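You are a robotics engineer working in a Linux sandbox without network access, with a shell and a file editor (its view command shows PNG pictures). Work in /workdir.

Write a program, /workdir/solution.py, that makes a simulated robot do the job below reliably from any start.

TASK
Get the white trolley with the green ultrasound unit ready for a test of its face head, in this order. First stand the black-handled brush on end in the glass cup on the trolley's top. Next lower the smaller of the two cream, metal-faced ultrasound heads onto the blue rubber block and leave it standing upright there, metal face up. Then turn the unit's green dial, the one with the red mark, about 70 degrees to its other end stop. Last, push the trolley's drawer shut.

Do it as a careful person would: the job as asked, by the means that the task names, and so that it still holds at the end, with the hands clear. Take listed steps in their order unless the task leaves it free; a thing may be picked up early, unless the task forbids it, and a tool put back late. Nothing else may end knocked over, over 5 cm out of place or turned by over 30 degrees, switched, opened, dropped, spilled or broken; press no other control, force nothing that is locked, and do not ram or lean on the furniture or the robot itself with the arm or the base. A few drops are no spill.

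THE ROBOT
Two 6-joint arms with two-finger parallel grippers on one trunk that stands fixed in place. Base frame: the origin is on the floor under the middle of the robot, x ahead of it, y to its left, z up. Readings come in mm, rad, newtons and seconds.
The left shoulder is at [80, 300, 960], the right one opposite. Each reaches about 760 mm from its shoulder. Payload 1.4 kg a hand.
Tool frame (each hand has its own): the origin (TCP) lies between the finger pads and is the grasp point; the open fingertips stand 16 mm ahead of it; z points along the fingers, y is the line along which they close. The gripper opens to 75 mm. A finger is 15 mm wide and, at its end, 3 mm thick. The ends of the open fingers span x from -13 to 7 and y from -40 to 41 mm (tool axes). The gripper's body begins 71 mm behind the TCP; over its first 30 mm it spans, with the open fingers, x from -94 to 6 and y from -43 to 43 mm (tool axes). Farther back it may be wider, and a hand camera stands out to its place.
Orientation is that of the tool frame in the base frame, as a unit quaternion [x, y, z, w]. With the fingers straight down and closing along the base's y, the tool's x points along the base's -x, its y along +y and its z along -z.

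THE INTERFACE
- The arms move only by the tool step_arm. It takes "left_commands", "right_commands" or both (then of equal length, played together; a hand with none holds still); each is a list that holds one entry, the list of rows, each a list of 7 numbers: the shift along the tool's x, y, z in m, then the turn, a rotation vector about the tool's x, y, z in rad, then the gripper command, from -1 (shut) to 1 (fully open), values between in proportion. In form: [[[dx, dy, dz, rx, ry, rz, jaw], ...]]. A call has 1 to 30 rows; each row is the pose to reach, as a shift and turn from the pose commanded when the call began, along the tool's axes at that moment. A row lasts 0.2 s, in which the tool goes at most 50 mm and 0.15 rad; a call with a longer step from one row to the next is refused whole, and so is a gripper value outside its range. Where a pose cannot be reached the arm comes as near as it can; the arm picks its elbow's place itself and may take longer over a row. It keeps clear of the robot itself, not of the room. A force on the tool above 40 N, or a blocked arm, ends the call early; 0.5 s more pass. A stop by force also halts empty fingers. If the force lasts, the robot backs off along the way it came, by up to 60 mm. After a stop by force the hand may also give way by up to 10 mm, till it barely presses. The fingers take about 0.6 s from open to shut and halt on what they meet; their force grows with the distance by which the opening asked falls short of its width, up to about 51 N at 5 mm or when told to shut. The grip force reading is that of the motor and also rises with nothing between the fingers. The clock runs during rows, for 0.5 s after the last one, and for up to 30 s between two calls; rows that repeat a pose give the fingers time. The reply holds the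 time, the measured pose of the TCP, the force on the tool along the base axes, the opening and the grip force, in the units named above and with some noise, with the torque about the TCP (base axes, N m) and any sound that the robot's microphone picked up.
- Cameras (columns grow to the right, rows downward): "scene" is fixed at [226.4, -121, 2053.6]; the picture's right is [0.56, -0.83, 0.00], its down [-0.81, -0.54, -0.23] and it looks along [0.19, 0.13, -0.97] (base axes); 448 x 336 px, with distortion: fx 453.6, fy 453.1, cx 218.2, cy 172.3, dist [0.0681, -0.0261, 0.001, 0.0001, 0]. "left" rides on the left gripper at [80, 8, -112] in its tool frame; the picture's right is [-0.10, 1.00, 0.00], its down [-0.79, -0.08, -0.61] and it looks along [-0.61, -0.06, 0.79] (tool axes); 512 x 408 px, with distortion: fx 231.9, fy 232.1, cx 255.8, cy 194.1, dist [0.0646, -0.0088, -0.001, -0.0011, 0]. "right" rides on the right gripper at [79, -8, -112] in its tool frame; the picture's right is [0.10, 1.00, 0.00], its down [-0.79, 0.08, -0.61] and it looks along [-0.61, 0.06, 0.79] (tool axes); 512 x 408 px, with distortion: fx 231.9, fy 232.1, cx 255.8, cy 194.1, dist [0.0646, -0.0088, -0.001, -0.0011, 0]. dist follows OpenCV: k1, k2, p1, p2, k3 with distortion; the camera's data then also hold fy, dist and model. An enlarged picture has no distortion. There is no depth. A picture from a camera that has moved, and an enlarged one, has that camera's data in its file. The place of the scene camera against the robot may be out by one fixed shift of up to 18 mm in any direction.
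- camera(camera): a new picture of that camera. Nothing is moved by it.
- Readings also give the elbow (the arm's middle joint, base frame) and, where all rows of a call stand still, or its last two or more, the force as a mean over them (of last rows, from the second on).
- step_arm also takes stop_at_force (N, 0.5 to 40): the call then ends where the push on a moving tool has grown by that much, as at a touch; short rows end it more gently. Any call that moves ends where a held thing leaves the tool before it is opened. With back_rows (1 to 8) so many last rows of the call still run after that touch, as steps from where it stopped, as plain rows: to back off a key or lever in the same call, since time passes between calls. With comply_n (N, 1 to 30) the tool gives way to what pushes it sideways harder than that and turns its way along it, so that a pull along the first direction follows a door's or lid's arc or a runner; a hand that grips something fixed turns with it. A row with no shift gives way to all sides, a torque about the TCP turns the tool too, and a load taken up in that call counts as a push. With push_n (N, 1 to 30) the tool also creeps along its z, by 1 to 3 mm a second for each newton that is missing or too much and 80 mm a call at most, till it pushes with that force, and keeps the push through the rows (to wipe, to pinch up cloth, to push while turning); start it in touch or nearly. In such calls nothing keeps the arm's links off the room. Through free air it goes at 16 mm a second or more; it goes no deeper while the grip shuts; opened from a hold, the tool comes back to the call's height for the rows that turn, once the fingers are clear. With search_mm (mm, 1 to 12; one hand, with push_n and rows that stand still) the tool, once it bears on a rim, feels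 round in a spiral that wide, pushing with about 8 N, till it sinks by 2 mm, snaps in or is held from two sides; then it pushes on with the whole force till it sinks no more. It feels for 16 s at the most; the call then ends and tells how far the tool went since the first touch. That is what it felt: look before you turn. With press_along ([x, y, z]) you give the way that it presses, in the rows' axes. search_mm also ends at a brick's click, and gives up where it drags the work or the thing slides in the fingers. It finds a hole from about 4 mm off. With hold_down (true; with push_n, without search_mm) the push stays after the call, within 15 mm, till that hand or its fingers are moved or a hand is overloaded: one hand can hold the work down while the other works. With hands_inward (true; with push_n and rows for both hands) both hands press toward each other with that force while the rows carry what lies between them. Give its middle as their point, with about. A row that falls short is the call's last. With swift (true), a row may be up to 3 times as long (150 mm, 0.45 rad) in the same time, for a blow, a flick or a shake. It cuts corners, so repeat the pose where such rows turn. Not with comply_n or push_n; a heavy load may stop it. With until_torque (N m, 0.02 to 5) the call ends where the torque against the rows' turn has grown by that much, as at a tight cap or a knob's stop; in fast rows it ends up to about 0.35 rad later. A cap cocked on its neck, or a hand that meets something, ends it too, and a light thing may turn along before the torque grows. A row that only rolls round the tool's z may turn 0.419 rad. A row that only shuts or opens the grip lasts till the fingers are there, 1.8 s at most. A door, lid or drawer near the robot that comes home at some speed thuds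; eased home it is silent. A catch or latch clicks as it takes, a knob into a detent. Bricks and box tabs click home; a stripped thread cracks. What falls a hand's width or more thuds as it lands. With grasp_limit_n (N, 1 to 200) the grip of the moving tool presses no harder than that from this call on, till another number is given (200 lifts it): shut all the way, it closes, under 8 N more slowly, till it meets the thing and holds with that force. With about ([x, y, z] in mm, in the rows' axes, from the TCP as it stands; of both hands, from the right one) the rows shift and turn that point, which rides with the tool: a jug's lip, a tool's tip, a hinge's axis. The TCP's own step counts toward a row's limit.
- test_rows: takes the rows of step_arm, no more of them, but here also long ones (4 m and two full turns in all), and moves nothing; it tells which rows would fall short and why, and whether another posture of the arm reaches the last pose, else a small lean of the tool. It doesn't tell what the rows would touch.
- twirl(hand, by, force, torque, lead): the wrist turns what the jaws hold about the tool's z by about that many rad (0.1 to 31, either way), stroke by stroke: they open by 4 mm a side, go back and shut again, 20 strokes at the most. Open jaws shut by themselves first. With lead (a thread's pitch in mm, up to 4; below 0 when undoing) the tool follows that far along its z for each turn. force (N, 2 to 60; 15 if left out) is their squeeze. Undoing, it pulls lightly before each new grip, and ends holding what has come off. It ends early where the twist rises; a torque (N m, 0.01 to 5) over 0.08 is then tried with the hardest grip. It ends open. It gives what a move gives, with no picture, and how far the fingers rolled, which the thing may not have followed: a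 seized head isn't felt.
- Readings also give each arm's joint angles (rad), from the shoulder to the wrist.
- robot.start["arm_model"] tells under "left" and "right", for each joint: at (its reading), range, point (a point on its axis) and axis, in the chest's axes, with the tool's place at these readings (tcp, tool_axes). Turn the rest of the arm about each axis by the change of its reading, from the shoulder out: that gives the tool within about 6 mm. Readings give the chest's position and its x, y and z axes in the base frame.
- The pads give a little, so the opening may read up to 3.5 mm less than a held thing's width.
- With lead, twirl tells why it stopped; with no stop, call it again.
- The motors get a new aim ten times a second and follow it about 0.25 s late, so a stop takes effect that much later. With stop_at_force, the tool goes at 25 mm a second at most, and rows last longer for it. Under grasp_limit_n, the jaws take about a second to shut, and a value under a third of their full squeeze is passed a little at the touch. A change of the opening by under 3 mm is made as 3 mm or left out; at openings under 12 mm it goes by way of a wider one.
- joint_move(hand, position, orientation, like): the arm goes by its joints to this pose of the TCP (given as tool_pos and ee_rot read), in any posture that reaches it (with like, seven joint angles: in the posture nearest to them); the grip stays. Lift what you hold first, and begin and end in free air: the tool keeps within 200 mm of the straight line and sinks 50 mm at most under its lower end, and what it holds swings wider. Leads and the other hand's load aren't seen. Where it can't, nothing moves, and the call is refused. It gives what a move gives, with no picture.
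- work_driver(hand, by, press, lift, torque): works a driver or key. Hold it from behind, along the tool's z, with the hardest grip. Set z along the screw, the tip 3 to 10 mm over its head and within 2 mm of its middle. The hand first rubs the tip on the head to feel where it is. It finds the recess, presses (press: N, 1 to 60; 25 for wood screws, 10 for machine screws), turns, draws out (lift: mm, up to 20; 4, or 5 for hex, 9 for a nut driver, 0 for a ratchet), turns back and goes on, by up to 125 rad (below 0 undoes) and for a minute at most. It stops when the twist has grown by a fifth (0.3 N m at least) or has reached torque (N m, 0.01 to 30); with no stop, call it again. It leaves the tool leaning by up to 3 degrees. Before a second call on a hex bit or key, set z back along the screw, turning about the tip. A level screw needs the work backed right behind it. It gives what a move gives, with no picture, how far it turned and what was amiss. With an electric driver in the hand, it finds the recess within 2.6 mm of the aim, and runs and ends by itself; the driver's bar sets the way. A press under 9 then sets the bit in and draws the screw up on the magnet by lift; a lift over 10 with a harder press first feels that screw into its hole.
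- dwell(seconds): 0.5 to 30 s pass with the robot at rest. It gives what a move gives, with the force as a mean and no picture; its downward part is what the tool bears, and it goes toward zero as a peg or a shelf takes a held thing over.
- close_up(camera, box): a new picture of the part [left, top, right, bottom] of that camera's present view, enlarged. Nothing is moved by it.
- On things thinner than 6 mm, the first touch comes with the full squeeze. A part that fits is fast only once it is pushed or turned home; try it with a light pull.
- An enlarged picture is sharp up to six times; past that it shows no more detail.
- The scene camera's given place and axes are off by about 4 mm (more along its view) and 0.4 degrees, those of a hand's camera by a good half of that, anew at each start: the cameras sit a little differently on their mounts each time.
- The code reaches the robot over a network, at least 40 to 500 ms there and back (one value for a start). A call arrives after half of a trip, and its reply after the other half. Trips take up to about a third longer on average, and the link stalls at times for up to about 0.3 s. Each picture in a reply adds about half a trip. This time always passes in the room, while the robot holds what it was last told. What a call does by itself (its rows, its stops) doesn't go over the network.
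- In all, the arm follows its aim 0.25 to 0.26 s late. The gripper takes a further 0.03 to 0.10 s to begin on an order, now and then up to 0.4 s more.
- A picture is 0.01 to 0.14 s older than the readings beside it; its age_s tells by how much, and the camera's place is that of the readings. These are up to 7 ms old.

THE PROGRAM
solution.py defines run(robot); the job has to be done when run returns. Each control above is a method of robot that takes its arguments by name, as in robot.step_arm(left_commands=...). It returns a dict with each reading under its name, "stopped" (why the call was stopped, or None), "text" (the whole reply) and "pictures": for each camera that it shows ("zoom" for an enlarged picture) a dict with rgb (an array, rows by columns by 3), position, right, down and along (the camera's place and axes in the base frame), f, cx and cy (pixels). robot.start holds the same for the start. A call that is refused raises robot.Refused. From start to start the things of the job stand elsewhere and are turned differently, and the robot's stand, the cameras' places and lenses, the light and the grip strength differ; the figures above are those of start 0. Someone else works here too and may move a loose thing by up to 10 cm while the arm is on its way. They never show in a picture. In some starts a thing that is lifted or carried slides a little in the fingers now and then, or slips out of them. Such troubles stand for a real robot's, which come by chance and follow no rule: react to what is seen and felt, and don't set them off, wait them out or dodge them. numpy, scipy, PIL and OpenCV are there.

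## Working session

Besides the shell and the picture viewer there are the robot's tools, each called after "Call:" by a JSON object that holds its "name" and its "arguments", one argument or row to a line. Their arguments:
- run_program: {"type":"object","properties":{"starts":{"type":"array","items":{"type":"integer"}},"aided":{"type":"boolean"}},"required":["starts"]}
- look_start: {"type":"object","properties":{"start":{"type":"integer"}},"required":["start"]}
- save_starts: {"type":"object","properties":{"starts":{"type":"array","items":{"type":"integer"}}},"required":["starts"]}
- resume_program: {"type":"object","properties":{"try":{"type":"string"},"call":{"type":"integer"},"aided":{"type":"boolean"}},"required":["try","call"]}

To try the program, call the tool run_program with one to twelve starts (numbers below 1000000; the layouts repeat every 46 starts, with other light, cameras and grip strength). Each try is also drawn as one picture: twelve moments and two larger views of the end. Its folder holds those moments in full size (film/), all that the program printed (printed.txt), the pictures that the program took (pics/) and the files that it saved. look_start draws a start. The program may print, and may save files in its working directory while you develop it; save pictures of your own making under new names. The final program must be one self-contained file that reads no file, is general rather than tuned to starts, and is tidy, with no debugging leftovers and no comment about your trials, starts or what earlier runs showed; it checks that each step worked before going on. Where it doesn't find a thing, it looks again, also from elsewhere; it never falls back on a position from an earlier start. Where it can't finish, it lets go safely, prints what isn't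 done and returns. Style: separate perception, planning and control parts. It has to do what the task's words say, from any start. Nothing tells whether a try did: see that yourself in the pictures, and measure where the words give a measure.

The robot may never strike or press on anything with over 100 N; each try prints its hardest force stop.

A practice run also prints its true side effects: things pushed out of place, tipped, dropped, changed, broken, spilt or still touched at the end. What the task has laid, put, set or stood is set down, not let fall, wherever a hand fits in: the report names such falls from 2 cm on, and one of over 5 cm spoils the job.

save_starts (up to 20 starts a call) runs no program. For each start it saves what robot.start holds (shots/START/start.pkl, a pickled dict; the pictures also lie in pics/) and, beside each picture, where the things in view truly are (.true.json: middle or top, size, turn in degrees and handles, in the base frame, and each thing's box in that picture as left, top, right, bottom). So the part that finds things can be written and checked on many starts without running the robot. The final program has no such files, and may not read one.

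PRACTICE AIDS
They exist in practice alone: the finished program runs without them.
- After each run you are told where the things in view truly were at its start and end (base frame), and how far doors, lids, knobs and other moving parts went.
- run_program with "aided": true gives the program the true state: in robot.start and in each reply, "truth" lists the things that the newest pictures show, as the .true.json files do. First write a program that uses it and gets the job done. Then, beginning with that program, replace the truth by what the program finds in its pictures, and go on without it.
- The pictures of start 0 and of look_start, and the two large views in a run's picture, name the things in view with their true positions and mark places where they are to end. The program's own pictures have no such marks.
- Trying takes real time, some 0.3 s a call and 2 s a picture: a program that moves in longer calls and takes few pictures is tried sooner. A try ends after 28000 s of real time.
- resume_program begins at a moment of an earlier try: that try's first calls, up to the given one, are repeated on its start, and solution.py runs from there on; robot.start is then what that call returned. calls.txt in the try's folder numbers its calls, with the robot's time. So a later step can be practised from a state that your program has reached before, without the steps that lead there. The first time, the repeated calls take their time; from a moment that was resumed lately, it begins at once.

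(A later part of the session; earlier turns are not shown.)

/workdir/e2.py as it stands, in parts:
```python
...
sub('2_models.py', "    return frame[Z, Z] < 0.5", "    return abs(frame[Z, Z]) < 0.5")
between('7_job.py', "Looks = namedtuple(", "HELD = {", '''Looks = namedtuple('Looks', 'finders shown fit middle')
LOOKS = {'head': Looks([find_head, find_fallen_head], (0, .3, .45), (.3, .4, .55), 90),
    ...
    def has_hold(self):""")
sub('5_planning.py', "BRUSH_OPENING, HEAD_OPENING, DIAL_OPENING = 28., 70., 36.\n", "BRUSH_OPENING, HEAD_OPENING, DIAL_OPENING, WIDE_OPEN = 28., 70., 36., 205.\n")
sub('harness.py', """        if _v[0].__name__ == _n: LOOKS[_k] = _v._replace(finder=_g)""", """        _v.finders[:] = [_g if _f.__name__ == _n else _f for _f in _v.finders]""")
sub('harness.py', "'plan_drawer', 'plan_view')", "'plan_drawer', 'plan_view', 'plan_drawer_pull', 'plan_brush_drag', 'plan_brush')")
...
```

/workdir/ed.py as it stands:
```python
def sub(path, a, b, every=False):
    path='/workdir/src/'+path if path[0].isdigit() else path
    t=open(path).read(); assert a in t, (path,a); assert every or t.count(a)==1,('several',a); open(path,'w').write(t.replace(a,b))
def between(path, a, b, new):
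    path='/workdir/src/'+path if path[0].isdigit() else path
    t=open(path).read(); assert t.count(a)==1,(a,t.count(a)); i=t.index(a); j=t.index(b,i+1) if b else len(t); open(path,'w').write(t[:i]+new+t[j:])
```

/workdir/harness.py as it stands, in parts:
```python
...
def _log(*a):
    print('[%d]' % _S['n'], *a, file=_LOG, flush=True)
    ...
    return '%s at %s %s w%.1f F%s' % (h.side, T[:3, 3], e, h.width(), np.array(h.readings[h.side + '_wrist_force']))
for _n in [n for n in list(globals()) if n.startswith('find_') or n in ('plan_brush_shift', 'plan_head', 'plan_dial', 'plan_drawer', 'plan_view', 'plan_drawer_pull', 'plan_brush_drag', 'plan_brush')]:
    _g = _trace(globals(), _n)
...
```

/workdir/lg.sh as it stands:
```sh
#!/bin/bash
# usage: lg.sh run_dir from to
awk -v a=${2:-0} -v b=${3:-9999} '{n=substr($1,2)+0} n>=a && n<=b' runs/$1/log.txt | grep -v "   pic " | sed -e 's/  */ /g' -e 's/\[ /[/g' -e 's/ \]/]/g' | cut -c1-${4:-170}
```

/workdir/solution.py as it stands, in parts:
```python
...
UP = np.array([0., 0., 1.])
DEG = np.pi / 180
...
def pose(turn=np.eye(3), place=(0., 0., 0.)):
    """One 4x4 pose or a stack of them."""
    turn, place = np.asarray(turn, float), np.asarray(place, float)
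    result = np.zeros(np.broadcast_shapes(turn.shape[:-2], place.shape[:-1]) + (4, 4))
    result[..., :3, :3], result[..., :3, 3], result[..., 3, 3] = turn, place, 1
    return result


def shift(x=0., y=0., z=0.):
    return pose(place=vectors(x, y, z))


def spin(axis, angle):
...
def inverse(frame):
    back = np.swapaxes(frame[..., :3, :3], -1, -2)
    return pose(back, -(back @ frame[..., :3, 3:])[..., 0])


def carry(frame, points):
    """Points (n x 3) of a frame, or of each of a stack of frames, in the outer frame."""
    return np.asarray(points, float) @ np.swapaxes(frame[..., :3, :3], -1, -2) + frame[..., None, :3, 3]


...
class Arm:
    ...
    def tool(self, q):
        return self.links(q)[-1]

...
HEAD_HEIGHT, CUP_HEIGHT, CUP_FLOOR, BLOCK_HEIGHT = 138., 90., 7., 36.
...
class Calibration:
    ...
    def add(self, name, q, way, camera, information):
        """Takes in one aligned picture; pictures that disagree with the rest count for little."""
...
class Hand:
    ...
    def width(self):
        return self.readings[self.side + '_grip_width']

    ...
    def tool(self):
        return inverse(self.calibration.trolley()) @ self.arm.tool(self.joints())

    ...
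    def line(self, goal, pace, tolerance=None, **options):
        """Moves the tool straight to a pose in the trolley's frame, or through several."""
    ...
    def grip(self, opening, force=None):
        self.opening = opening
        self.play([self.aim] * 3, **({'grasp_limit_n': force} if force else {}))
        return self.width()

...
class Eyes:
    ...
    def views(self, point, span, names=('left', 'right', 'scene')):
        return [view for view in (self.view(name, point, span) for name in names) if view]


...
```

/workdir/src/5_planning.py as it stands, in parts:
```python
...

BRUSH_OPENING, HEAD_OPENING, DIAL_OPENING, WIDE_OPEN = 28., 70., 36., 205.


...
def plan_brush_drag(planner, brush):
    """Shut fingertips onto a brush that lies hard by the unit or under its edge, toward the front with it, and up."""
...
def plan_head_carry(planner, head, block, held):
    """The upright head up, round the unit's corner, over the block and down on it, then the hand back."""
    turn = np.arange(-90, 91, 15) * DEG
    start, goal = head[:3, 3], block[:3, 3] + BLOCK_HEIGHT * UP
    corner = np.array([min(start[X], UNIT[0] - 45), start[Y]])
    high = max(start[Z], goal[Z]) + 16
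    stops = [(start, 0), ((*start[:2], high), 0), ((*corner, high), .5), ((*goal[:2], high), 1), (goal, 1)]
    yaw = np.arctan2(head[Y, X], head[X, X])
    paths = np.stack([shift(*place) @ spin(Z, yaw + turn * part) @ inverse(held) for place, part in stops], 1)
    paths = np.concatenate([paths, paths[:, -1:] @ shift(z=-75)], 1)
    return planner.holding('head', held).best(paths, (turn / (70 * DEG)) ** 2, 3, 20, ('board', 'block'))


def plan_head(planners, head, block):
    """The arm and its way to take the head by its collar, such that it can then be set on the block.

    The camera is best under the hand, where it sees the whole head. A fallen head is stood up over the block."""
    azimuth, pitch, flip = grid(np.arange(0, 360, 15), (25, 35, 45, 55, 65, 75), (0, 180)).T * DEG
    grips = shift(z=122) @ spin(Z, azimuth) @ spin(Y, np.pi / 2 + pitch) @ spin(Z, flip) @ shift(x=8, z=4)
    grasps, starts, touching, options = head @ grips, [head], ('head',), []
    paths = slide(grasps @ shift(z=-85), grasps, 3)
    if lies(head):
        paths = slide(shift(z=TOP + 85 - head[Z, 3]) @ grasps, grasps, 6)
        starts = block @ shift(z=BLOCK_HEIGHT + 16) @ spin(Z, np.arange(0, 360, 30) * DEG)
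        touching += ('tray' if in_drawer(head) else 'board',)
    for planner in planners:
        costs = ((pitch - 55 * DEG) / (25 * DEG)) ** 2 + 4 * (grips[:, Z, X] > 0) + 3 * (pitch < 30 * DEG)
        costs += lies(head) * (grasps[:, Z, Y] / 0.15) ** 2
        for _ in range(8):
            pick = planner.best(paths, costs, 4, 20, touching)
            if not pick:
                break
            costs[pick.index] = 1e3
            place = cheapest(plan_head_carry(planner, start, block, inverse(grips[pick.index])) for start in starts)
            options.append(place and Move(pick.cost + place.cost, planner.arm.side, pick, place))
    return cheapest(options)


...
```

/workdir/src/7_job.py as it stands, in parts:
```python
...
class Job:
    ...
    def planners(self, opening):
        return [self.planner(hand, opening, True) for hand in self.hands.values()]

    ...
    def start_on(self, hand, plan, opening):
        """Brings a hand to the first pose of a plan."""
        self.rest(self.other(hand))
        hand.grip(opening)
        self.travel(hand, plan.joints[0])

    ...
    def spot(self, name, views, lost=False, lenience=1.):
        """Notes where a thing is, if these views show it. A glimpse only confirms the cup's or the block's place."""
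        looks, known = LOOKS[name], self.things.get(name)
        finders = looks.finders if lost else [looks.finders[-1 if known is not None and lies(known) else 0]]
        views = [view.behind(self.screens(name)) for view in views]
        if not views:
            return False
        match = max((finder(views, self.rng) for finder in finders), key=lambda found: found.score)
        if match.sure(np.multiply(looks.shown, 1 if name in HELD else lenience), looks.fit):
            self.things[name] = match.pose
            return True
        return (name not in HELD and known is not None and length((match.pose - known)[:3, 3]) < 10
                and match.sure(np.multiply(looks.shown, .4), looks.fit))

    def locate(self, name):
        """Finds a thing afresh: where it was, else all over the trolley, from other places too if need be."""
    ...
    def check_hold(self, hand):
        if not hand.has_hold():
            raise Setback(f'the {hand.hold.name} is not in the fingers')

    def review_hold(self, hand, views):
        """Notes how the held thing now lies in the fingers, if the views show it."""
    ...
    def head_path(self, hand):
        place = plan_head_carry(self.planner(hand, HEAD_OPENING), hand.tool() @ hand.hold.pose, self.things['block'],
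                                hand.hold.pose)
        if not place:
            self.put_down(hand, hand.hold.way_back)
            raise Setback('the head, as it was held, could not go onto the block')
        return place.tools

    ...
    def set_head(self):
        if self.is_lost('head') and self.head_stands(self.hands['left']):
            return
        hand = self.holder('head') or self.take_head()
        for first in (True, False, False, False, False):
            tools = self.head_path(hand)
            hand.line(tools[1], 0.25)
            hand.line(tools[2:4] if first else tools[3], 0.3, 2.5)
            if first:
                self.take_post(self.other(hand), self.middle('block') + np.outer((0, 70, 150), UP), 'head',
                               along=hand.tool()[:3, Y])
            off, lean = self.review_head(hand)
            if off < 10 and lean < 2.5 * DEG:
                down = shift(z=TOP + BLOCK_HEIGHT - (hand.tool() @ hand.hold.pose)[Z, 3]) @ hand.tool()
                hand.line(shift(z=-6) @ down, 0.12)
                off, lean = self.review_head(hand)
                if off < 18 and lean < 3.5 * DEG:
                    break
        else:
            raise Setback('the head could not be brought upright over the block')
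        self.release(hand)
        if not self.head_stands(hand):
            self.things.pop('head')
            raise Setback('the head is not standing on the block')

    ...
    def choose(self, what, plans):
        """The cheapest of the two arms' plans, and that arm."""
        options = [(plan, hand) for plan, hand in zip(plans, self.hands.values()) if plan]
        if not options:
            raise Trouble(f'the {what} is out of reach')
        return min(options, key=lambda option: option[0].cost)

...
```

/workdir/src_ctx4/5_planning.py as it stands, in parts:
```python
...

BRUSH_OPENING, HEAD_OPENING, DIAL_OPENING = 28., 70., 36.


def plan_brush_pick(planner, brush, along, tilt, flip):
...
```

```bash
cd /workdir; ./lg.sh 014_start7 22 52 170 | grep -v "align\|plan_view"; echo; ./lg.sh 014_start42 24 66 170 | grep -v "align\|plan_view"; grep -h "TRUE test\|PRINT" runs/014_start16/log.txt
```

```text
[23] find_drawer Match(v[100.87] z708 s[99 99] f[56 99] e120) 
[24] travel right at [60.4 -265.1 826.8] miss [-2.4 -1.2 -1.] [-0.5 0.6 -0.2] w75.0 F[2. -2. -1.1] dq [-0. 0.1 0.4 -0. -0.1 -0.5] 3.9s
[27] find_drawer Match(v[102.32] z708 s[99 99] f[92 99] e866) 
[30] find_lying_brush Match(v[-17.19, -2.84, 3.37] z770 s[99 99 99 80] f[85 86 73 76] e1703) 
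[30] plan_brush Move(c3.1 right Plan(c1.7 clr13 p[-17.2 -5.4 783.9] z[29.7 23.5 -92.5]) Plan(c1.4 clr23 p[-242.4 139.7 928.] z[12.9 90.6 -40.3])) 
[31] grip (28.0,) right at [58.5 -265.7 826.6] w28.2 F[1.6 0.5 -0.4] 4.2s
[32] travel right at [-28.5 -12.8 854.8] miss [-0.7 0.9 2.2] [0.4 0.1 0.1] w28.2 F[-3.6 -3.3 0.5] dq [0.1 -0.3 -0. 0.1 -0.1 -0.] 5.7s
[33] find_lying_brush Match(v[-17.26, -3.35, 3.37] z770 s[84 99 99 67] f[97 85 99 83] e3844) 
[37] settle right at [-19.7 -8. 801.] miss [0.3 0. -0.5] [-0.4 0.2 0.2] w28.2 F[-3.3 -1.6 -1.8] trim [-0.1 -0.1 -0. -0.2 -0.1 -0.1] 5.2s
[37] line right at [-19.7 -8. 801.] miss [0.3 0. -0.5] [-0.4 0.2 0.2] w28.2 F[-3.3 -1.6 -1.8] 8.5s
[38] find_lying_brush Match(v[-16.55, -2.94, 3.37] z770 s[74 99 99 60] f[95 94 99 83] e4086) 
[39] line right at [-17.2 -5.6 782.2] miss [-0.6 -0.2 0.3] [-0. 0.3 0.4] w28.2 F[-1.9 -0.7 1.4] 3.6s
[40] TRUE mask brush ((23, 4, 770), 193, 0)
[40] grip (15,) right at [-16.5 -7.1 782.3] w15.5 F[-2.7 -0.5 2.3] 2.5s
[41] TRUE mask brush ((23, 4, 771), 193, 0)
[41] line right at [-16.3 -6.9 781.8] miss [0.2 -1.5 10.9] [-0.2 -0.4 0.1] w15.5 F[-3.9 -0.8 5.8] 3.1s
[42] TRUE mask brush ((24, -1, 773), 192, 8)
[42] grip (0, 35) right at [-14.7 -9.7 781.9] w8.8 F[-4.3 -0.6 7.8] 3.1s
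[43] TRUE mask brush ((11, -4, 840), 193, 8)
[43] line right at [-26.6 -13.3 849.3] miss [0.4 0.6 -3.3] [-0.3 -0. 0.] w8.7 F[0. 0.4 -2.] 6.3s
[43] pinch_brush bd0 Plan(c1.7 clr13 p[-17.2 -5.4 783.9] z[29.7 23.5 -92.5]) 39.9s
[44] TRUE mask brush ((-195, 11, 1017), 144, 64)
[45] TRUE mask brush ((-238, 202, 976), 41, 85)
[45] travel right at [-231.8 195.8 1015.2] miss [-1.3 -0.7 1.5] [0.2 -0.1 0.4] w8.5 F[-10. -12.2 -3.4] dq [-0.1 -0.5 -0.8 0.5 0.3 0.3] 28.9s
[46] TRUE mask brush ((-237, 203, 976), 41, 85)
[47] find_held Match(v[0.02, 0.24, -1.11, 0.03] z887 s[83 0 3 46] f[85 0 0 79] e1351) 
[47] find_cup Match(v[-244.95, 200.93] z765 s[84 60] f[79 91] e1135) 
[48] TRUE mask brush ((-243, 199, 864), 31, 86)
[48] settle right at [-238.3 191.4 904.1] miss [1.1 -0.9 1.] [-0.1 0.1 -0.1] w8.5 F[0.2 -0.2 2.] trim [0. 0. 0. 0. 0. 0.] 
[48] line right at [-238.3 191.4 904.1] miss [1.1 -0.9 1.] [-0.1 0.1 -0.1] w8.5 F[0.2 -0.2 2.] 12.2s
[49] TRUE mask brush ((-233, 220, 850), 56, 65)
[49] TRUE stick cup ((-240, 202, 810), -90, 0)
[49] grip (28.0,) right at [-238.3 191.2 902.] w27.5 F[-1.6 -3. 2.] 2.1s
[50] line right at [-246.2 134.6 917.4] miss [0.2 -1.7 -7.4] [-0.7 -0.2 -0.1] w27.5 F[2.3 3.8 -0.4] 3.4s

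[25] find_drawer Match(v[102.42] z708 s[99 99] f[42 99] e360) 
[26] travel right at [-1.4 -181.1 823.] miss [-0.1 -2.6 0.3] [-0.4 0.1 -0.] w74.9 F[-0.4 -0.9 1.7] dq [-0.2 -0.2 0.1 0.6 0. -0.2] 3.6s
[29] find_drawer Match(v[103.3] z708 s[99 99] f[90 96] e865) 
[32] find_lying_brush Match(v[-63.65, 17.62, 3.18] z770 s[99 99 99 80] f[98 79 88 81] e3928) 
[32] plan_brush Move(c6.2 right Plan(c3.6 clr18 p[-47.9 11.5 784.5] z[32.6 41.1 -85.2]) Plan(c2.6 clr11 p[-240. 144. 911.5] z[31. 85.2 -42.3])) 
[32] plan_brush Move(c11.2 right Plan(c3.3 clr18 p[15.3 14.3 783.9] z[-19. 40.9 -89.3]) Plan(c1.9 clr11 p[-236.4 150.5 920.6] z[28.6 89.6 -33.9])) 
[32] plan_brush Move(c5.3 right Plan(c2.2 clr17 p[-22.2 3. 783.8] z[-17.4 33.7 -92.5]) Plan(c3.0 clr12 p[-242.1 153.6 921.3] z[36.4 86.3 -35.1])) 
[32] plan_brush Move(c4.4 right Plan(c2.5 clr15 p[-17.8 3. 783.8] z[17.4 33.7 -92.5]) Plan(c1.9 clr11 p[-236.2 151.1 920.4] z[28.6 89.6 -33.9])) 
[32] plan_brush Move(c5.2 right Plan(c2.1 clr19 p[17.8 3. 783.8] z[-17.4 33.7 -92.5]) Plan(c3.0 clr12 p[-242.1 153.6 921.3] z[36.4 86.3 -35.1])) 
[32] plan_brush Move(c4.3 right Plan(c2.3 clr16 p[22.2 3. 783.8] z[17.4 33.7 -92.5]) Plan(c1.9 clr11 p[-236.2 151.1 920.4] z[28.6 89.6 -33.9])) 
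[32] plan_brush Move(c5.2 right Plan(c2.1 clr19 p[57.8 3. 783.8] z[-17.4 33.7 -92.5]) Plan(c3.0 clr12 p[-242.1 153.6 921.3] z[36.4 86.3 -35.1])) 
[32] plan_brush Move(c4.2 right Plan(c2.2 clr17 p[62.2 3. 783.8] z[17.4 33.7 -92.5]) Plan(c1.9 clr11 p[-236.2 151.1 920.4] z[28.6 89.6 -33.9])) 
[32] plan_brush Move(c5.2 right Plan(c2.2 clr18 p[97.8 3. 783.8] z[-17.4 33.7 -92.5]) Plan(c3.0 clr12 p[-242.1 153.6 921.3] z[36.4 86.3 -35.1])) 
[32] plan_brush Move(c4.6 right Plan(c2.6 clr19 p[102.2 3. 783.8] z[17.4 33.7 -92.5]) Plan(c1.9 clr11 p[-236.2 151.1 920.4] z[28.6 89.6 -33.9])) 
[32] plan_brush Move(c5.3 right Plan(c3.4 clr26 p[137.8 1.5 783.9] z[-17.4 41.6 -89.3]) Plan(c1.9 clr11 p[-236.4 150.5 920.6] z[28.6 89.6 -33.9])) 
[32] plan_brush_shift Move(c8.4 left Plan(c1.9 clr20 p[0.6 16.6 783.4] z[49.1 24.4 -83.7]) Plan(c1.8 clr22 p[44.1 5.7 783.] z[50. 15. -85.3])) 5.6s
[33] grip (28.0,) right at [-0.5 -182.9 822.1] w28.4 F[-0.1 -0.5 0.4] 10.3s
[34] travel right at [-60.5 -3.4 853.3] miss [-0.7 0.1 1.5] [0.3 0. -0.1] w28.4 F[-3.4 -4.7 0.] dq [0.1 -0.3 -0.2 0.2 0.1 -0.2] 5.4s
[35] find_lying_brush Match(v[-65.29, 15.78, 3.18] z770 s[99 85 96 70] f[95 86 99 83] e4149) 
[36] settle right at [-52.8 7.5 804.3] miss [-0.2 1.6 2.5] [0.4 0.1 0.1] w28.4 F[-3. -3.4 1.8] trim [0. 0. 0. 0. 0. 0.] 
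[36] line right at [-52.8 7.5 804.3] miss [-0.2 1.6 2.5] [0.4 0.1 0.1] w28.4 F[-3. -3.4 1.8] 3.4s
[37] find_lying_brush Match(v[-66.47, 16.63, 3.17] z770 s[91 99 99 67] f[93 90 77 80] e4293) 
[38] line right at [-51.1 12. 790.] miss [-0.3 1.7 7.5] [0.7 -0.4 0.] w28.4 F[-4.5 -3.7 3.9] 3.5s
[39] TRUE mask brush ((-21, 21, 770), 181, 0)
[39] grip (15,) right at [-50.4 11.5 789.7] w15.5 F[-5. -3.6 2.7] 
[40] TRUE mask brush ((-22, 23, 770), 180, 0)
[40] line right at [-50.6 14.4 786.8] miss [0.2 4.1 15.3] [1.4 -0.9 -0.3] w15.5 F[-5.1 -3.4 7.7] 2.9s
[41] TRUE mask brush ((-21, 28, 772), 182, 27)
[41] grip (0, 35) right at [-50.5 16.8 786.3] w8.2 F[-1.9 -0.4 5.4] 2.8s
[42] TRUE mask brush ((-35, 3, 829), 182, 24)
[42] line right at [-62.4 -7. 846.4] miss [0.4 -2.5 -5.4] [-0.9 0.1 -0.1] w8.2 F[1.8 2.5 -2.4] 5.6s
[42] pinch_brush bd0 Plan(c3.6 clr18 p[-47.9 11.5 784.5] z[32.6 41.1 -85.2]) 38.5s
[43] TRUE mask brush ((-209, 42, 1008), 138, 69)
[44] TRUE mask brush ((-213, 213, 968), -9, 87)
[44] travel right at [-212.8 194.8 999.3] miss [-1.7 -0.3 3.2] [0.3 0. 0.] w8.2 F[-5.5 -7.9 -2.9] dq [-0.2 -0.2 0.2 -0.1 0.2 -0.1] 26.1s
[47] find_held Match(v[2.21, -1.26, 1.31, -0.04] z886 s[89 14 75 50] f[89 99 25 79] e3868) 2.9s
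[47] find_cup Match(v[-247.91, 204.24] z765 s[56 76] f[77 99] e1132) 
[49] find_cup Match(v[-248.21, 204.43] z765 s[56 77] f[76 99] e1122) 
[50] travel left at [-424.9 199.1 997.3] miss [-0.7 -0.3 -0.8] [-0.4 0.3 -0.1] w74.9 F[1.7 0.4 1.4] dq [0. 0.3 -0.2 -0.5 -0.2 -0.1] 6.0s
[53] find_cup Match(v[-246.51, 201.14] z765 s[70 80] f[73 99] e1428) 
[54] travel left at [-495.7 181.3 1040.3] miss [-0. 1.1 0.9] [0.1 -0.1 0.3] w74.9 F[-0.2 0.5 -1.9] dq [-0.2 -0.2 0.4 0.1 -0.1 -0.2] 5.7s
[55] TRUE mask brush ((-256, 206, 970), 148, 88)
[55] travel right at [-261. 190.9 1003.3] miss [0. -0.5 3.1] [0.1 -0. -0.] w8.2 F[4.7 7.7 2.6] dq [0. -0.1 0.4 0.4 0.1 0.1] 8.0s
[56] TRUE mask brush ((-256, 206, 969), 147, 87)
[59] find_held Match(v[4.9, 0.05, -0.34, 0.02] z884 s[93 51 99 40] f[89 81 23 83] e3820) 2.9s
[59] find_cup Match(v[-241.33, 201.51] z765 s[99 99] f[73 89] e1052) 
[60] TRUE mask brush ((-245, 209, 864), 156, 89)
[60] settle right at [-252.6 190.9 895.7] miss [-0.9 -0.7 1.3] [0.1 -0.1 0.] w8.2 F[-0.7 0.2 1.5] trim [0. 0. 0. 0. 0. 0.] 
[60] line right at [-252.6 190.9 895.7] miss [-0.9 -0.7 1.3] [0.1 -0.1 0.] w8.2 F[-0.7 0.2 1.5] 13.6s
[61] TRUE mask brush ((-251, 209, 856), 166, 89)
[61] grip (28.0,) right at [-252. 191.1 895.6] w28.4 F[-1.9 -3.1 0.9] 2.7s
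[62] TRUE mask brush ((-255, 208, 856), 172, 89)
[62] line right at [-263.2 137.1 911.8] miss [0.3 -0. -7.4] [-0.6 -0.5 0.] w28.4 F[3.8 6.6 -1.9] 4.5s
[65] find_standing_brush Match(v[5.09, 1.07, -0.2, 0.03] z774 s[99 99 99 66] f[43 80 72 71] e3920) 2.4s
[0]       TRUE test block ((-230, 96, 783), -90, 0)
[67]       TRUE test block ((-230, 107, 783), -89, 0)
[68]       TRUE test block ((-230, 112, 783), -89, 0)
[69]       TRUE test block ((-230, 116, 783), -89, 0)
[71]       TRUE test block ((-230, 119, 783), -89, 0)
[73]       TRUE test block ((-230, 120, 783), -89, 0)
[78]       TRUE test block ((-230, 122, 783), -89, 0)
[82]       TRUE test block ((-230, 123, 783), -89, 0)
[85]       TRUE test block ((-230, 124, 783), -89, 0)
[160] PRINT The job is done.
[163] PRINT calls 163 pics 80 618s
```

```bash
cd /workdir && ./lg.sh 014_start16 60 100 170 | grep -v "align\|plan_view\|plan_brush "; sed -n '62,72p' runs/014_start16/calls.txt | cut -c1-100
```

```text
[60] travel left at [-236.2 -15.4 949.2] miss [-0.8 0.1 0.4] [0. 0.1 0.1] w70.2 F[2.6 -0.2 0.7] dq [0. 0. -0.1 -0.4 0.1 0.2] 4.2s
[61] find_head Match(v[-191.34, 12.13] z765 s[99 99 120] f[99 98 58] e2453) 
[62] settle left at [-217.3 -2.7 912.7] miss [-1.4 -0.7 -0.8] [-0.1 0.3 -0.1] w70.2 F[2.5 -1.8 1.9] trim [0. 0. 0. 0. 0. 0.] 
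[62] line left at [-217.3 -2.7 912.7] miss [-1.4 -0.7 -0.8] [-0.1 0.3 -0.1] w70.2 F[2.5 -1.8 1.9] 3.3s
[63] find_head Match(v[-191.27, 11.97] z765 s[99 99 117] f[99 97 58] e2645) 
[64] settle left at [-196.8 9.2 878.3] miss [-1.8 -0.7 -0.8] [-0.2 0.4 -0.1] w70.2 F[-0.5 -0.5 1.3] trim [0. 0. 0. 0. 0. 0.] 
[64] line left at [-196.8 9.2 878.3] miss [-1.8 -0.7 -0.8] [-0.2 0.4 -0.1] w70.2 F[-0.5 -0.5 1.3] 4.0s
[65] grip (0, 35) left at [-196.1 9.4 877.4] w48.3 F[-1.6 -0.2 1.3] 3.6s
[66] TRUE face ultrasound head ((-196, 11, 860), -92, 1)
[66] line left at [-201.5 9.1 925.5] miss [-4.8 0.2 -5.6] [-0.1 1.4 -0.1] w48.6 F[0.2 1.4 -3.3] 5.4s
[67] TRUE face ultrasound head ((-222, 59, 867), -110, 7)
[67] TRUE test block ((-230, 107, 783), -89, 0)
[68] TRUE face ultrasound head ((-223, 65, 868), -111, 7)
[68] TRUE test block ((-230, 112, 783), -89, 0)
[69] TRUE face ultrasound head ((-223, 68, 869), -111, 7)
[69] TRUE test block ((-230, 116, 783), -89, 0)
[70] TRUE face ultrasound head ((-223, 69, 869), -111, 7)
[70] settle left at [-230.1 80.1 932.5] miss [3.5 -12.6 1.3] [-4. -1.4 -2.3] w48.9 F[-1.6 -5. 4.9] trim [1.3 0.1 0.1 -0.9 -3. 3.] 8.3s
[70] line left at [-230.1 80.1 932.5] miss [3.5 -12.6 1.3] [-4. -1.4 -2.3] w48.9 F[-1.6 -5. 4.9] 16.0s
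[71] TRUE face ultrasound head ((-223, 71, 869), -111, 7)
[71] TRUE test block ((-230, 119, 783), -89, 0)
[71] travel right at [-237.4 -104.4 957.4] miss [-2.5 -1.9 -0.3] [-0.2 0.4 0.1] w75.1 F[0.3 -2. 2.5] dq [0.1 -0.5 0.6 -0.3 0.2 -0.2] 11.5s
[73] TRUE test block ((-230, 120, 783), -89, 0)
[74] find_held Match(v[5.33, -12.33, 16.37, 0.04] z803 s[99 97 119] f[99 62 68] e2644) 
[74] find_block Match(v[-227.97, 119.89, -0.01] z765 s[54] f[95] e2303) 
[75] TRUE face ultrasound head ((-223, 72, 869), -111, 7)
[77] find_block Match(v[-227.92, 119.83, -0.01] z765 s[54] f[94] e2369) 
[78] TRUE face ultrasound head ((-224, 74, 869), -111, 6)
[78] TRUE test block ((-230, 122, 783), -89, 0)
[78] travel right at [-237.2 -26.9 848.] miss [-0.3 0.6 3.1] [0.2 -0.4 0.3] w75.1 F[-2.3 -4.2 2.5] dq [-0. -0.3 0.1 -0. 0.2 -0.3] 15.0s
[81] find_block Match(v[-232.88, 118.48, 0.04] z765 s[46] f[78] e1347) 
[82] TRUE face ultrasound head ((-224, 75, 869), -110, 6)
[82] TRUE test block ((-230, 123, 783), -89, 0)
[82] travel right at [-298.7 -138.9 875.3] miss [-0.5 -0.8 -4.2] [-0.5 0.1 -0.1] w75.1 F[1.5 3.1 -2.8] dq [-0. -0.3 0.1 -0.2 0.2 -0.2] 8.1s
[85] TRUE test block ((-230, 124, 783), -89, 0)
[86] find_block Match(v[-233.27, 117.4, 0.03] z765 s[44] f[85] e1520) 
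[86] review_head off 52.2 lean 3.3 49.1s
[87] TRUE mask brush ((-264, 213, 848), -33, 68)
[87] TRUE stick cup ((-249, 204, 810), 151, 0)
[87] TRUE face ultrasound head ((-234, 96, 882), -109, 2)
[87] line left at [-238.4 93.2 945.9] miss [-6.1 16.4 -3.6] [3.6 1.7 1.2] w48.9 F[2.3 1. -0.7] 6.0s
[88] TRUE face ultrasound head ((-252, 144, 879), -109, 3)
[89] TRUE face ultrasound head ((-246, 134, 883), -111, 3)
[90] TRUE face ultrasound head ((-242, 126, 885), -110, 3)
[90] settle left at [-247.7 126.9 949.2] miss [-1.7 -0.3 -0.4] [-0.1 -0.1 0.1] w48.9 F[0.6 0.9 -3.5] trim [0.3 -0.4 -0.2 -0.9 0.1 0.1] 4.9s
[90] line left at [-247.7 126.9 949.2] miss [-1.7 -0.3 -0.4] [-0.1 -0.1 0.1] w48.9 F[0.6 0.9 -3.5] 9.7s
[92] find_held Match(v[2.73, 0.79, 0.08, -0.0] z817 s[99 99 122] f[99 74 71] e3442) 
[92] find_block Match(v[-223.77, 123.19, -0.04] z765 s[67] f[77] e884) 
[92] review_head off 14.3 lean 0.2 4.1s
[93] TRUE face ultrasound head ((-242, 126, 900), -110, 3)
[93] line left at [-247.9 127.7 964.5] miss [-0. -0.2 -0.7] [0. -0.2 0.1] w48.9 F[0.3 -0.2 -3.9] 6.2s
[94] TRUE face ultrasound head ((-231, 132, 899), -109, 3)
[95] TRUE face ultrasound head ((-230, 132, 902), -110, 3)
[95] settle left at [-234.6 133.1 966.4] miss [-0.3 0.4 1.2] [0.1 -0.1 0.2] w48.9 F[0.2 1.2 -2.5] trim [0.1 -0.5 -0.4 -0.9 0.2 0.2] 2.4s
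[95] line left at [-234.6 133.1 966.4] miss [-0.3 0.4 1.2] [0.1 -0.1 0.2] w48.9 F[0.2 1.2 -2.5] 5.5s
[97] find_held Match(v[0.48, 1.15, -0.02, -0.01] z834 s[99 99 119] f[99 72 70] e3297) 
[97] find_block Match(v[-224.79, 122.52, 0.03] z765 s[71] f[73] e659) 
[100] find_block Match(v[-227.26, 122.03, 0.12] z765 s[68] f[77] e827) 
[100] review_head off 4.6 lean 0.4 11.6s
62 163.1 s step_arm
63 163.3 s close_up
64 166.6 s step_arm
65 168.8 s step_arm
66 171.6 s step_arm
67 175.7 s step_arm
68 177.0 s step_arm
69 178.5 s step_arm
70 179.9 s step_arm
71 185.9 s step_arm
72 186.2 s close_up
```

```bash
cd /workdir && python - <<'E'
from ed import *
sub('5_planning.py', "    high = max(start[Z], goal[Z]) + 16\n", "    high = max(start[Z], goal[Z] + HOVER)\n")
sub('5_planning.py', "shift(z=BLOCK_HEIGHT + 16)", "shift(z=BLOCK_HEIGHT + HOVER)")
sub('5_planning.py', "DIAL_OPENING, WIDE_OPEN = 28., 70., 36., 205.\n", "DIAL_OPENING = 28., 70., 36.\nHOVER, WIDE_OPEN = 27., 205.\n")
sub('7_job.py', "[:3, 3]) < 10\n", "[:3, 3]) < 13\n")
between('7_job.py', "        for first in (True, False, False, False, False):", "            if first:\n                self.take_post", '''        hand.line(self.head_path(hand)[1], 0.25)
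        self.review_hold(hand, self.eyes.views(carry(hand.tool() @ hand.hold.pose, [70 * UP])[0], 170, [hand.side]))
        for first in (True, False, False, False, False, False):
            tools = self.head_path(hand)
            hand.line(tools[1], 0.25, 4)
            hand.line(tools[2:4] if first else tools[3], 0.3, 2.5)
''')
sub('harness.py', ", 'plan_brush_drag', 'plan_brush')", ", 'plan_brush_drag')")
E
cat build.py; cat > inject.py <<'E'
# ---------------- dev only: self-made mishaps, to test the recoveries
_done = set()
def _once(k):
    if k in _done or k not in _MODES: return False
    _done.add(k); _log('INJECT', k); return True
def _let_go(job, hand):
    hand.grip(min(hand.width() + 20, 75)); hand.line(hand.tool() @ shift(z=-25), .3); hand.grip(0); job.check_hold(hand)
_pb = Job.pinch_brush
def _pinch(job, hand, pick):
    _pb(job, hand, pick)
    if _once('drawer'):
        b = hand.tool() @ hand.hold.pose @ shift(z=87)
        hand.line(shift(y=-60 - b[Y, 3]) @ hand.tool(), .3); _let_go(job, hand)
    if _once('carry'):
        hand.line(shift(z=40, y=15) @ hand.tool(), .3); _let_go(job, hand)
Job.pinch_brush = _pinch
_tb = Job.take_brush
def _take(job):
    if _once('under'):
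        b = job.locate('brush')
        plan, hand = job.choose('brush', [plan_brush_drag(p, b) for p in job.planners(0)])
        job.start_on(hand, plan, 0); hand.line(plan.tools[1], .25, 2)
        dy = 60 - carry(b, [(0, 0, 87)])[0, Y]
        hand.line(shift(y=-25) @ plan.tools[2], .2); hand.line(shift(y=-25, z=-11) @ plan.tools[2], .2)
        hand.line(shift(y=dy - 11, z=-11) @ plan.tools[2], .12); hand.line(plan.tools[0], .3)
    return _tb(job)
Job.take_brush = _take
_hp = Job.head_path
_cnt = [0]
def _head_path(job, hand):
    _cnt[0] += 1
    if _cnt[0] == 2 and _once('head'): _let_go(job, hand)
    if _cnt[0] == 2 and _once('topple'):
        h = hand.tool() @ hand.hold.pose
        goal = shift(-110, 22, 772) @ spin(Y, 22 * DEG) @ pose(h[:3, :3]) @ inverse(hand.hold.pose)
        hand.line(shift(z=30) @ goal, .3); hand.line(goal, .3); _let_go(job, hand)
    return _hp(job, hand)
Job.head_path = _head_path
E
cat > mk.sh <<'E'
#!/bin/bash
# usage: mk.sh mode...  -> solution.py with harness and the given self-made mishaps
python build.py harness.py
if [ $# -gt 0 ]; then echo "_MODES = '$*'.split()" >> solution.py; cat inject.py >> solution.py; fi
E
chmod +x mk.sh; python build.py; ./mk.sh drawer topple
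```

```text
import glob,sys
def text(): return ''.join(open(f).read() for f in sorted(glob.glob('/workdir/src/*.py'))).rstrip()+'\n'
if __name__=='__main__':
    t=text(); open('/workdir/core.py','w').write(t)
    if len(sys.argv)>1: open('/workdir/solution.py','w').write(t+''.join('\n\n'+open(f).read() for f in sys.argv[1:] if f!='clean'))
    print(len(t.splitlines()),'lines; longest',max(map(len,t.splitlines())))
1955 lines; longest 120
1955 lines; longest 120
```

Call:
{"name": "run_program", "arguments": {
  "starts": [0,2],
  "aided": true
}}

```text
start 0: the program ran to its end; ended at 454 s after 205 calls; force stops 0; side effects: none; picture: runs/015_start0/film.png
truly, at the start (base frame, mm): mask brush middle [591.0, -117.0, 770.0], turned 139.0 degrees; stick cup middle [477.0, 251.0, 810.0], turned -135.0 degrees; face ultrasound head middle [378.0, 81.0, 834.0], turned -135.0 degrees; test block middle [410.0, 170.0, 783.0], turned -135.0 degrees; ultrasound unit head dial middle [660.0, -146.0, 853.0], turned to 0.0 degrees (shut 0.0, open 70.0); white trolley drawer middle [505.0, -61.0, 671.0], slid to 100.0 (shut 0.0, open 270.0); lip wands box middle [548.0, 315.0, 796.0], turned -45.0 degrees; ultrasound unit power button middle [479.0, 48.0, 857.0], slid to -0.0 (shut 0.0, open 2.0); ultrasound unit start button middle [578.0, -51.0, 857.0], slid to -0.0 (shut 0.0, open 2.0); eye shield middle [426.0, 103.0, 654.0], turned -49.0 degrees; ultrasound unit cord middle [687.0, 326.0, 763.0]; body ultrasound head middle [598.0, 194.0, 1106.0], turned -135.0 degrees; gel pad sachet middle [556.0, -120.0, 651.0], turned -42.0 degrees; eye shield middle [379.0, 53.0, 654.0], turned -41.0 degrees; gel pad sachet middle [624.0, -188.0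, 651.0], turned -42.0 degrees; gel pad sachet middle [489.0, -53.0, 651.0], turned -46.0 degrees
truly, at the end (base frame, mm): mask brush middle [491.0, 264.0, 850.0], turned 38.0 degrees; stick cup middle [478.0, 251.0, 810.0], turned -135.0 degrees; face ultrasound head middle [412.0, 172.0, 870.0], turned -150.0 degrees; test block middle [410.0, 170.0, 783.0], turned -135.0 degrees; ultrasound unit head dial middle [660.0, -146.0, 853.0], turned to 70.0 degrees (shut 0.0, open 70.0); white trolley drawer middle [576.0, 10.0, 671.0], slid to -0.0 (shut 0.0, open 270.0); lip wands box middle [548.0, 315.0, 796.0], turned -45.0 degrees; body ultrasound head middle [598.0, 194.0, 1106.0], turned -135.0 degrees
truly, parts that move: ultrasound unit head dial turns from 0 (shut) to 70 (open) degrees: 0 at the start, 0 to 70 on the way, 70 at the end; white trolley drawer slides from 0 (shut) to 270 (open) mm: 100 at the start, -0 to 154.7 on the way, -0 at the end; ultrasound unit power button slides from 0 (shut) to 2 (open) mm: -0 at the start, -0 to -0 on the way, -0 at the end; ultrasound unit start button slides from 0 (shut) to 2 (open) mm: -0 at the start, -0 to -0 on the way, -0 at the end
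Setback: the brush is not in the fingers
Setback: the left arm cannot go straight there
The job is done.
calls 205 pics 93 753s

start 2: the program ran to its end; ended at 403 s after 202 calls; force stops 0; side effects: none; picture: runs/015_start2/film.png
truly, at the start (base frame, mm): mask brush middle [566.0, -178.0, 770.0], turned -51.0 degrees; stick cup middle [483.0, 163.0, 810.0], turned -136.0 degrees; face ultrasound head middle [378.0, 11.0, 834.0], turned -135.0 degrees; test block middle [410.0, 99.0, 783.0], turned -135.0 degrees; ultrasound unit head dial middle [660.0, -217.0, 853.0], turned to 0.0 degrees (shut 0.0, open 70.0); white trolley drawer middle [505.0, -131.0, 671.0], slid to 100.0 (shut 0.0, open 270.0); lip wands box middle [548.0, 244.0, 796.0], turned -45.0 degrees; ultrasound unit start button middle [578.0, -122.0, 857.0], slid to -0.0 (shut 0.0, open 2.0); ultrasound unit power button middle [479.0, -23.0, 857.0], slid to -0.0 (shut 0.0, open 2.0); gel pad sachet middle [556.0, -191.0, 651.0], turned -42.0 degrees; gel pad sachet middle [489.0, -124.0, 651.0], turned -46.0 degrees; ultrasound unit cord middle [687.0, 255.0, 763.0]; gel pad sachet middle [624.0, -259.0, 651.0], turned -42.0 degrees; eye shield middle [426.0, 32.0, 654.0], turned -49.0 degrees; body ultrasound head middle [598.0, 124.0, 1106.0], turned -135.0 degrees; eye shield middle [379.0, -18.0, 654.0], turned -41.0 degrees
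truly, at the end (base frame, mm): mask brush middle [498.0, 176.0, 850.0], turned 47.0 degrees; stick cup middle [483.0, 163.0, 810.0], turned -136.0 degrees; face ultrasound head middle [409.0, 97.0, 870.0], turned -150.0 degrees; test block middle [410.0, 99.0, 783.0], turned -135.0 degrees; ultrasound unit head dial middle [660.0, -217.0, 853.0], turned to 70.0 degrees (shut 0.0, open 70.0); white trolley drawer middle [576.0, -61.0, 671.0], slid to -0.0 (shut 0.0, open 270.0); lip wands box middle [548.0, 244.0, 796.0], turned -45.0 degrees; body ultrasound head middle [598.0, 124.0, 1106.0], turned -135.0 degrees
truly, parts that move: ultrasound unit head dial turns from 0 (shut) to 70 (open) degrees: 0 at the start, 0 to 70 on the way, 70 at the end; white trolley drawer slides from 0 (shut) to 270 (open) mm: 100 at the start, -0 to 154.6 on the way, -0 at the end; ultrasound unit start button slides from 0 (shut) to 2 (open) mm: -0 at the start, -0 to -0 on the way, -0 at the end; ultrasound unit power button slides from 0 (shut) to 2 (open) mm: -0 at the start, -0 to -0 on the way, -0 at the end
Setback: the brush is not in the fingers
Setback: the left arm cannot go straight there
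The job is done.
calls 202 pics 105 703s
```

```bash
cd /workdir; ./lg.sh 015_start0 43 135 150 | grep -v "align\|plan_view\|settle\|TRUE mask"; grep -n "INJECT\|PRINT" runs/015_start2/log.txt
```

```text
[43] grip (0, 35) left at [58.4 15.2 782.3] w8.4 F[-5.1 4. 3.6] 2.5s
[44] line left at [28.1 10.6 842.5] miss [-1.3 1.5 -5.3] [-0.3 0.6 0.1] w8.4 F[6.5 -4.8 -0.7] 6.1s
[44] pinch_brush bd0 Plan(c2.2 clr14 p[53.4 15.4 782.3] z[63.3 17.2 -75.4]) 45.8s
[44] INJECT drawer
[45] line left at [29.2 -67.3 845.5] miss [1.1 -1.7 3.] [-0.2 -0.5 0.1] w8.4 F[-5.1 6.1 0.1] 4.7s
[46] REPLY None thud []
[46] grip (28.4,) left at [29.1 -67.1 845.8] w28.2 F[-3.6 5.8 1.3] 2.5s
[47] line left at [15.9 -71.6 861.7] miss [2.6 -0.1 -3.1] [-0.2 -0.1 0.1] w28.2 F[4.4 -3.8 -1.3] 2.5s
[48] grip (0,) left at [13.6 -71.6 860.9] w0.0 F[3.6 -4. -0.4] 2.5s
[48] PRINT Setback: the brush is not in the fingers
[49] grip (28.0,) left at [13.6 -71.6 860.9] w27.9 F[3.8 -3.4 0.4] 
[50] line left at [-17.2 -80.3 895.5] miss [0.6 0.1 -3.3] [-0.3 0.1 -0.2] w27.9 F[4.4 -3.4 0.4] 2.5s
[53] find_standing_brush Match(v[19.65, -12.45, 0.04, -0.08] z774 s[99 99 99 27] f[31 0 65 56] e135) 
[54] travel left at [-342.2 70.5 1017.3] miss [0.9 1.3 0.3] [-0.2 0. 0.2] w27.9 F[0.3 -1.5 1.] dq [0.3 -0.4 -0.3 -0. -0.2 -0.] 8.7s
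[58] find_standing_brush Match(v[-8.42, 4.55, -0.64, -0.64] z774 s[99 99 99 54] f[19 0 57 48] e86) 2.3s
[59] travel left at [-511.9 167.5 1039.5] miss [0. -1.8 0.1] [-0.1 -0.1 -0.] w27.9 F[-1.8 -2.4 -3.] dq [-0. -0.3 -0.2 0.2 0.2 -0.] 6.6s
[60] travel right at [-229. 59.2 1035.1] miss [0.7 -2.8 -2.2] [-0.6 0.2 0.] w75.0 F[-2.5 -4.8 -1.5] dq [-0.1 -0.3 0.5 -0.4 0.3 0.1] 9.3s
[64] find_standing_brush Match(v[7.18, 50.35, 0.25, -0.35] z774 s[99 99 99 24] f[19 76 6 64] e450) 2.3s
[65] travel right at [85. -414.5 1038.4] miss [-3.2 0.2 -1.] [0.1 0.1 0.1] w75.0 F[3. -0.4 0.9] dq [-0.3 0.6 0.7 -0. 0.1 0.2] 11.7s
[66] travel left at [-265.4 205. 954.4] miss [1.4 0.1 2.3] [0.3 -0.3 0.1] w27.9 F[-3.9 0.4 -0.2] dq [0.2 -0.2 0.1 0.2 -0. -0.3] 4.7s
[70] find_standing_brush Match(v[9.59, -56.99, -0.38, 0.43] z774 s[99 99 99 53] f[18 0 18 52] e138) 2.3s
[73] find_lying_brush Match(v[-40.78, -272.77, 0.35] z655 s[99 99 99 80] f[73 0 10 44] e623) 
[74] travel left at [-514. 166.4 1036.1] miss [-1.8 -1.1 -3.3] [-0.2 -0. 0.] w27.9 F[0. 1.3 0.6] dq [0.4 0.3 1. -0.5 -0.1 -0.3] 6.7s
[75] travel right at [17.5 -173.2 947.6] miss [-2.4 0.7 0.4] [-0. 0.1 0.1] w75.0 F[1.6 -0.6 2.2] dq [0.5 0.2 0.1 -0.1 -0.2 0.3] 3.8s
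[78] find_lying_brush Match(v[29.05, -74.01, 3.17] z655 s[99 99 99 79] f[96 86 37 78] e364) 
[78] plan_brush_shift None 3.5s
[78] plan_drawer_pull Plan(c1.0 clr16 p[-80. -134.9 806.] z[0. -0. -100.]) 
[78] plan_drawer_pull Plan(c1.1 clr18 p[40. -134.9 806.] z[0. -0. -100.]) 
[79] travel right at [88.7 -417.2 1038.6] miss [0.5 -1.3 -0.8] [-0.3 0.2 0.] w75.0 F[-3.3 1.5 -3.7] dq [0.2 0.2 -0. 0.1 0.1 0.3] 10.0s
[80] grip (0,) left at [-515.6 166.8 1036.4] w0.0 F[2.6 0.2 1.] 2.8s
[81] travel left at [-76.2 -82.7 813.] miss [3.8 2.1 7.] [0.2 -0.9 -0.1] w0.0 F[-3.1 3.9 1.5] dq [-0.2 -0.4 0.8 -0.3 0.1 -0.2] 9.4s
[82] line left at [-82.7 -84.3 729.7] miss [-2.7 0.6 -1.3] [0.1 0.4 0.] w0.0 F[-2.9 2.8 1.6] 3.6s
[83] TRUE white trolley drawer 154.7
[83] line left at [-82.5 -152.2 730.] miss [-2.5 9.7 -1.] [1. 0.3 0.8] w0.0 F[-2.6 6.6 0.5] 6.5s
[84] line left at [-80.4 -132.1 803.1] miss [-0.4 0.1 -2.9] [0.1 0.5 -0.1] w0.0 F[2.1 -2.9 -2.3] 5.2s
[88] find_drawer Match(v[156.99] z708 s[99 99] f[83 99] e801) 
[91] find_lying_brush Match(v[34.38, -128.82, 3.17] z655 s[99 99 99 79] f[98 90 54 81] e3906) 
[91] plan_brush_shift Move(c6.5 right Plan(c1.0 clr13 p[106.3 -124.5 667.1] z[0.5 -17.4 -98.5]) Plan(c2.0 clr21 p[92. 3.4 782.8] z[-0. 34.2 -94.])) 3.
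[92] travel left at [-513.6 167. 1038.7] miss [-1.4 -0.1 -0.7] [-0.1 0.2 -0.2] w0.0 F[2.3 0.4 2.3] dq [0.2 0. 0.2 0. 0. 0.4] 16.6s
[93] grip (28.0,) right at [89.1 -418. 1038.5] w28.5 F[-1.4 1.6 -1.7] 2.4s
[94] travel right at [107.2 -121.5 816.8] miss [0.9 2.9 -0.3] [0.6 -0.6 0.2] w28.5 F[-5.8 -1.7 0.] dq [0.2 -0.2 -0.3 0.9 0.1 0.] 4.9s
[95] find_lying_brush Match(v[29.93, -129.23, 3.18] z655 s[99 66 0 69] f[96 91 0 80] e2763) 
[97] line right at [103. -122.4 684.1] miss [1.2 1.9 -1.1] [0.1 -0.3 0.3] w28.5 F[-10.3 -1.9 3.7] 6.5s
[98] find_lying_brush Match(v[29.22, -128.99, 3.18] z655 s[99 74 0 65] f[96 95 0 76] e4339) 
[99] line right at [104.1 -120.1 666.7] miss [3. 4. 1.6] [0.8 -0.7 -0.1] w28.5 F[-3. 0.2 2.2] 4.2s
[100] grip (15,) right at [102.8 -121.4 665.7] w15.5 F[-4.9 -0.2 2.4] 3.9s
[101] line right at [103.4 -119.4 663.] miss [2.3 4.8 8.8] [0.8 -0.3 -0.1] w15.2 F[-4.1 -2.1 7.2] 4.7s
[102] grip (0, 35) right at [104.2 -119.4 662.6] w8.4 F[4.4 1. 4.1] 4.5s
[103] line right at [101. -125. 811.] miss [-0.1 -0.8 -6.2] [-0.6 0.2 0.2] w8.4 F[-4.1 -0.6 -2.] 8.0s
[103] pinch_brush bd0 Plan(c1.0 clr13 p[106.3 -124.5 667.1] z[0.5 -17.4 -98.5]) 58.7s
[104] travel right at [89.1 -10. 844.2] miss [-2.9 -1.2 -7.5] [-0.8 0.4 -0.] w8.4 F[7. 0.9 0.] dq [0.2 -0.6 0.5 0.2 -0.2 0.2] 5.5s
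[108] line right at [93.8 3.9 793.1] miss [1.8 0.5 -1.7] [-0.2 -0.2 -0.2] w8.4 F[-2.7 -2. -3.6] 11.9s
[109] line right at [94.1 6.5 784.3] miss [2.1 3.1 5.5] [0.7 -0.5 -0.1] w8.4 F[0.6 0. 1.9] 4.1s
[110] grip (28.0,) right at [93.4 7.3 784.1] w28.5 F[-2.6 -1. 2.9] 2.4s
[111] line right at [94.8 -14.3 838.8] miss [1.5 -0.1 -1.3] [0.1 0.1 -0.] w28.5 F[5.8 1.1 -1.] 3.4s
[115] find_lying_brush Match(v[22.26, 11.44, 3.15] z770 s[99 99 99 68] f[96 91 96 79] e4849) 
[116] grip (28.0,) right at [94.5 -14.6 838.7] w28.5 F[6.3 1.3 -1.2] 3.7s
[118] travel right at [17.3 -5.9 850.5] miss [-1.1 -0.3 -2.] [-0.2 0.1 0.1] w28.5 F[-0.1 0.3 -0.6] dq [0.1 -0.2 0. -0. 0.1 0.] 11.7s
[119] find_lying_brush Match(v[20.03, 11.88, 3.15] z770 s[76 99 99 61] f[97 83 99 82] e3630) 
[120] line right at [20.7 3.7 803.] miss [0.1 -0.1 1.5] [0.1 0. 0.1] w28.5 F[-3.2 -2.9 2.7] 3.3s
[121] find_lying_brush Match(v[19.96, 12.12, 3.14] z770 s[69 99 99 56] f[95 93 99 81] e3889) 
[122] line right at [21.4 7.6 784.9] miss [-0.8 0.5 3.] [0.1 -0.3 -0.] w28.5 F[-2.9 -3.9 2.1] 3.5s
[123] grip (15,) right at [22.3 8.8 785.8] w14.6 F[-3.1 -2. 0.7] 2.3s
[124] line right at [22. 8.9 782.3] miss [-0.2 1.8 11.4] [0.3 -0.4 0.] w14.6 F[-0.8 1.8 6.8] 2.8s
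[125] grip (0, 35) right at [22.3 11.6 782.1] w8.4 F[-2.5 -1.8 4.5] 2.6s
[126] line right at [16. -6.8 849.] miss [0. -1.9 -3.5] [-0.6 0. -0.2] w8.4 F[3.7 1.4 -1.5] 5.6s
[126] pinch_brush bd0 Plan(c2.9 clr13 p[24.5 6.4 783.8] z[17.2 33.7 -92.5]) 38.3s
[128] travel right at [-239.7 199.3 1013.5] miss [1.3 -2.2 1.8] [-0.3 0.1 -0.1] w8.4 F[-5.4 -6.9 -1.6] dq [0.1 -0.6 -0.5 -0.4 0. 0.2] 19.3s
[130] find_held Match(v[0.0, 0.0, -0.02, -0.0] z887 s[0 8 99 4] f[0 0 41 41] e-0) 
[130] find_cup Match(v[-245.32, 202.74] z765 s[26 53] f[79 99] e613) 
[131] line right at [-239.2 194.9 903.] miss [1.7 -1.9 1.4] [-0.3 -0.2 -0.2] w8.4 F[2.9 3.1 0.4] 9.3s
[132] TRUE stick cup ((-240, 202, 810), -90, 0)
[132] grip (28.0,) right at [-239.9 194.9 902.7] w28.5 F[-0.7 -0.9 2.4] 2.4s
[133] line right at [-244.1 137.9 914.2] miss [1.2 0.4 -5.3] [-0.5 -0.3 0.] w28.5 F[3.1 3.7 -1.1] 4.0s
85:[41] INJECT drawer
93:[45] PRINT Setback: the brush is not in the fingers
267:[144] INJECT topple
268:[144] PRINT Setback: the left arm cannot go straight there
373:[199] PRINT The job is done.
377:[202] PRINT calls 202 pics 105 703s
```

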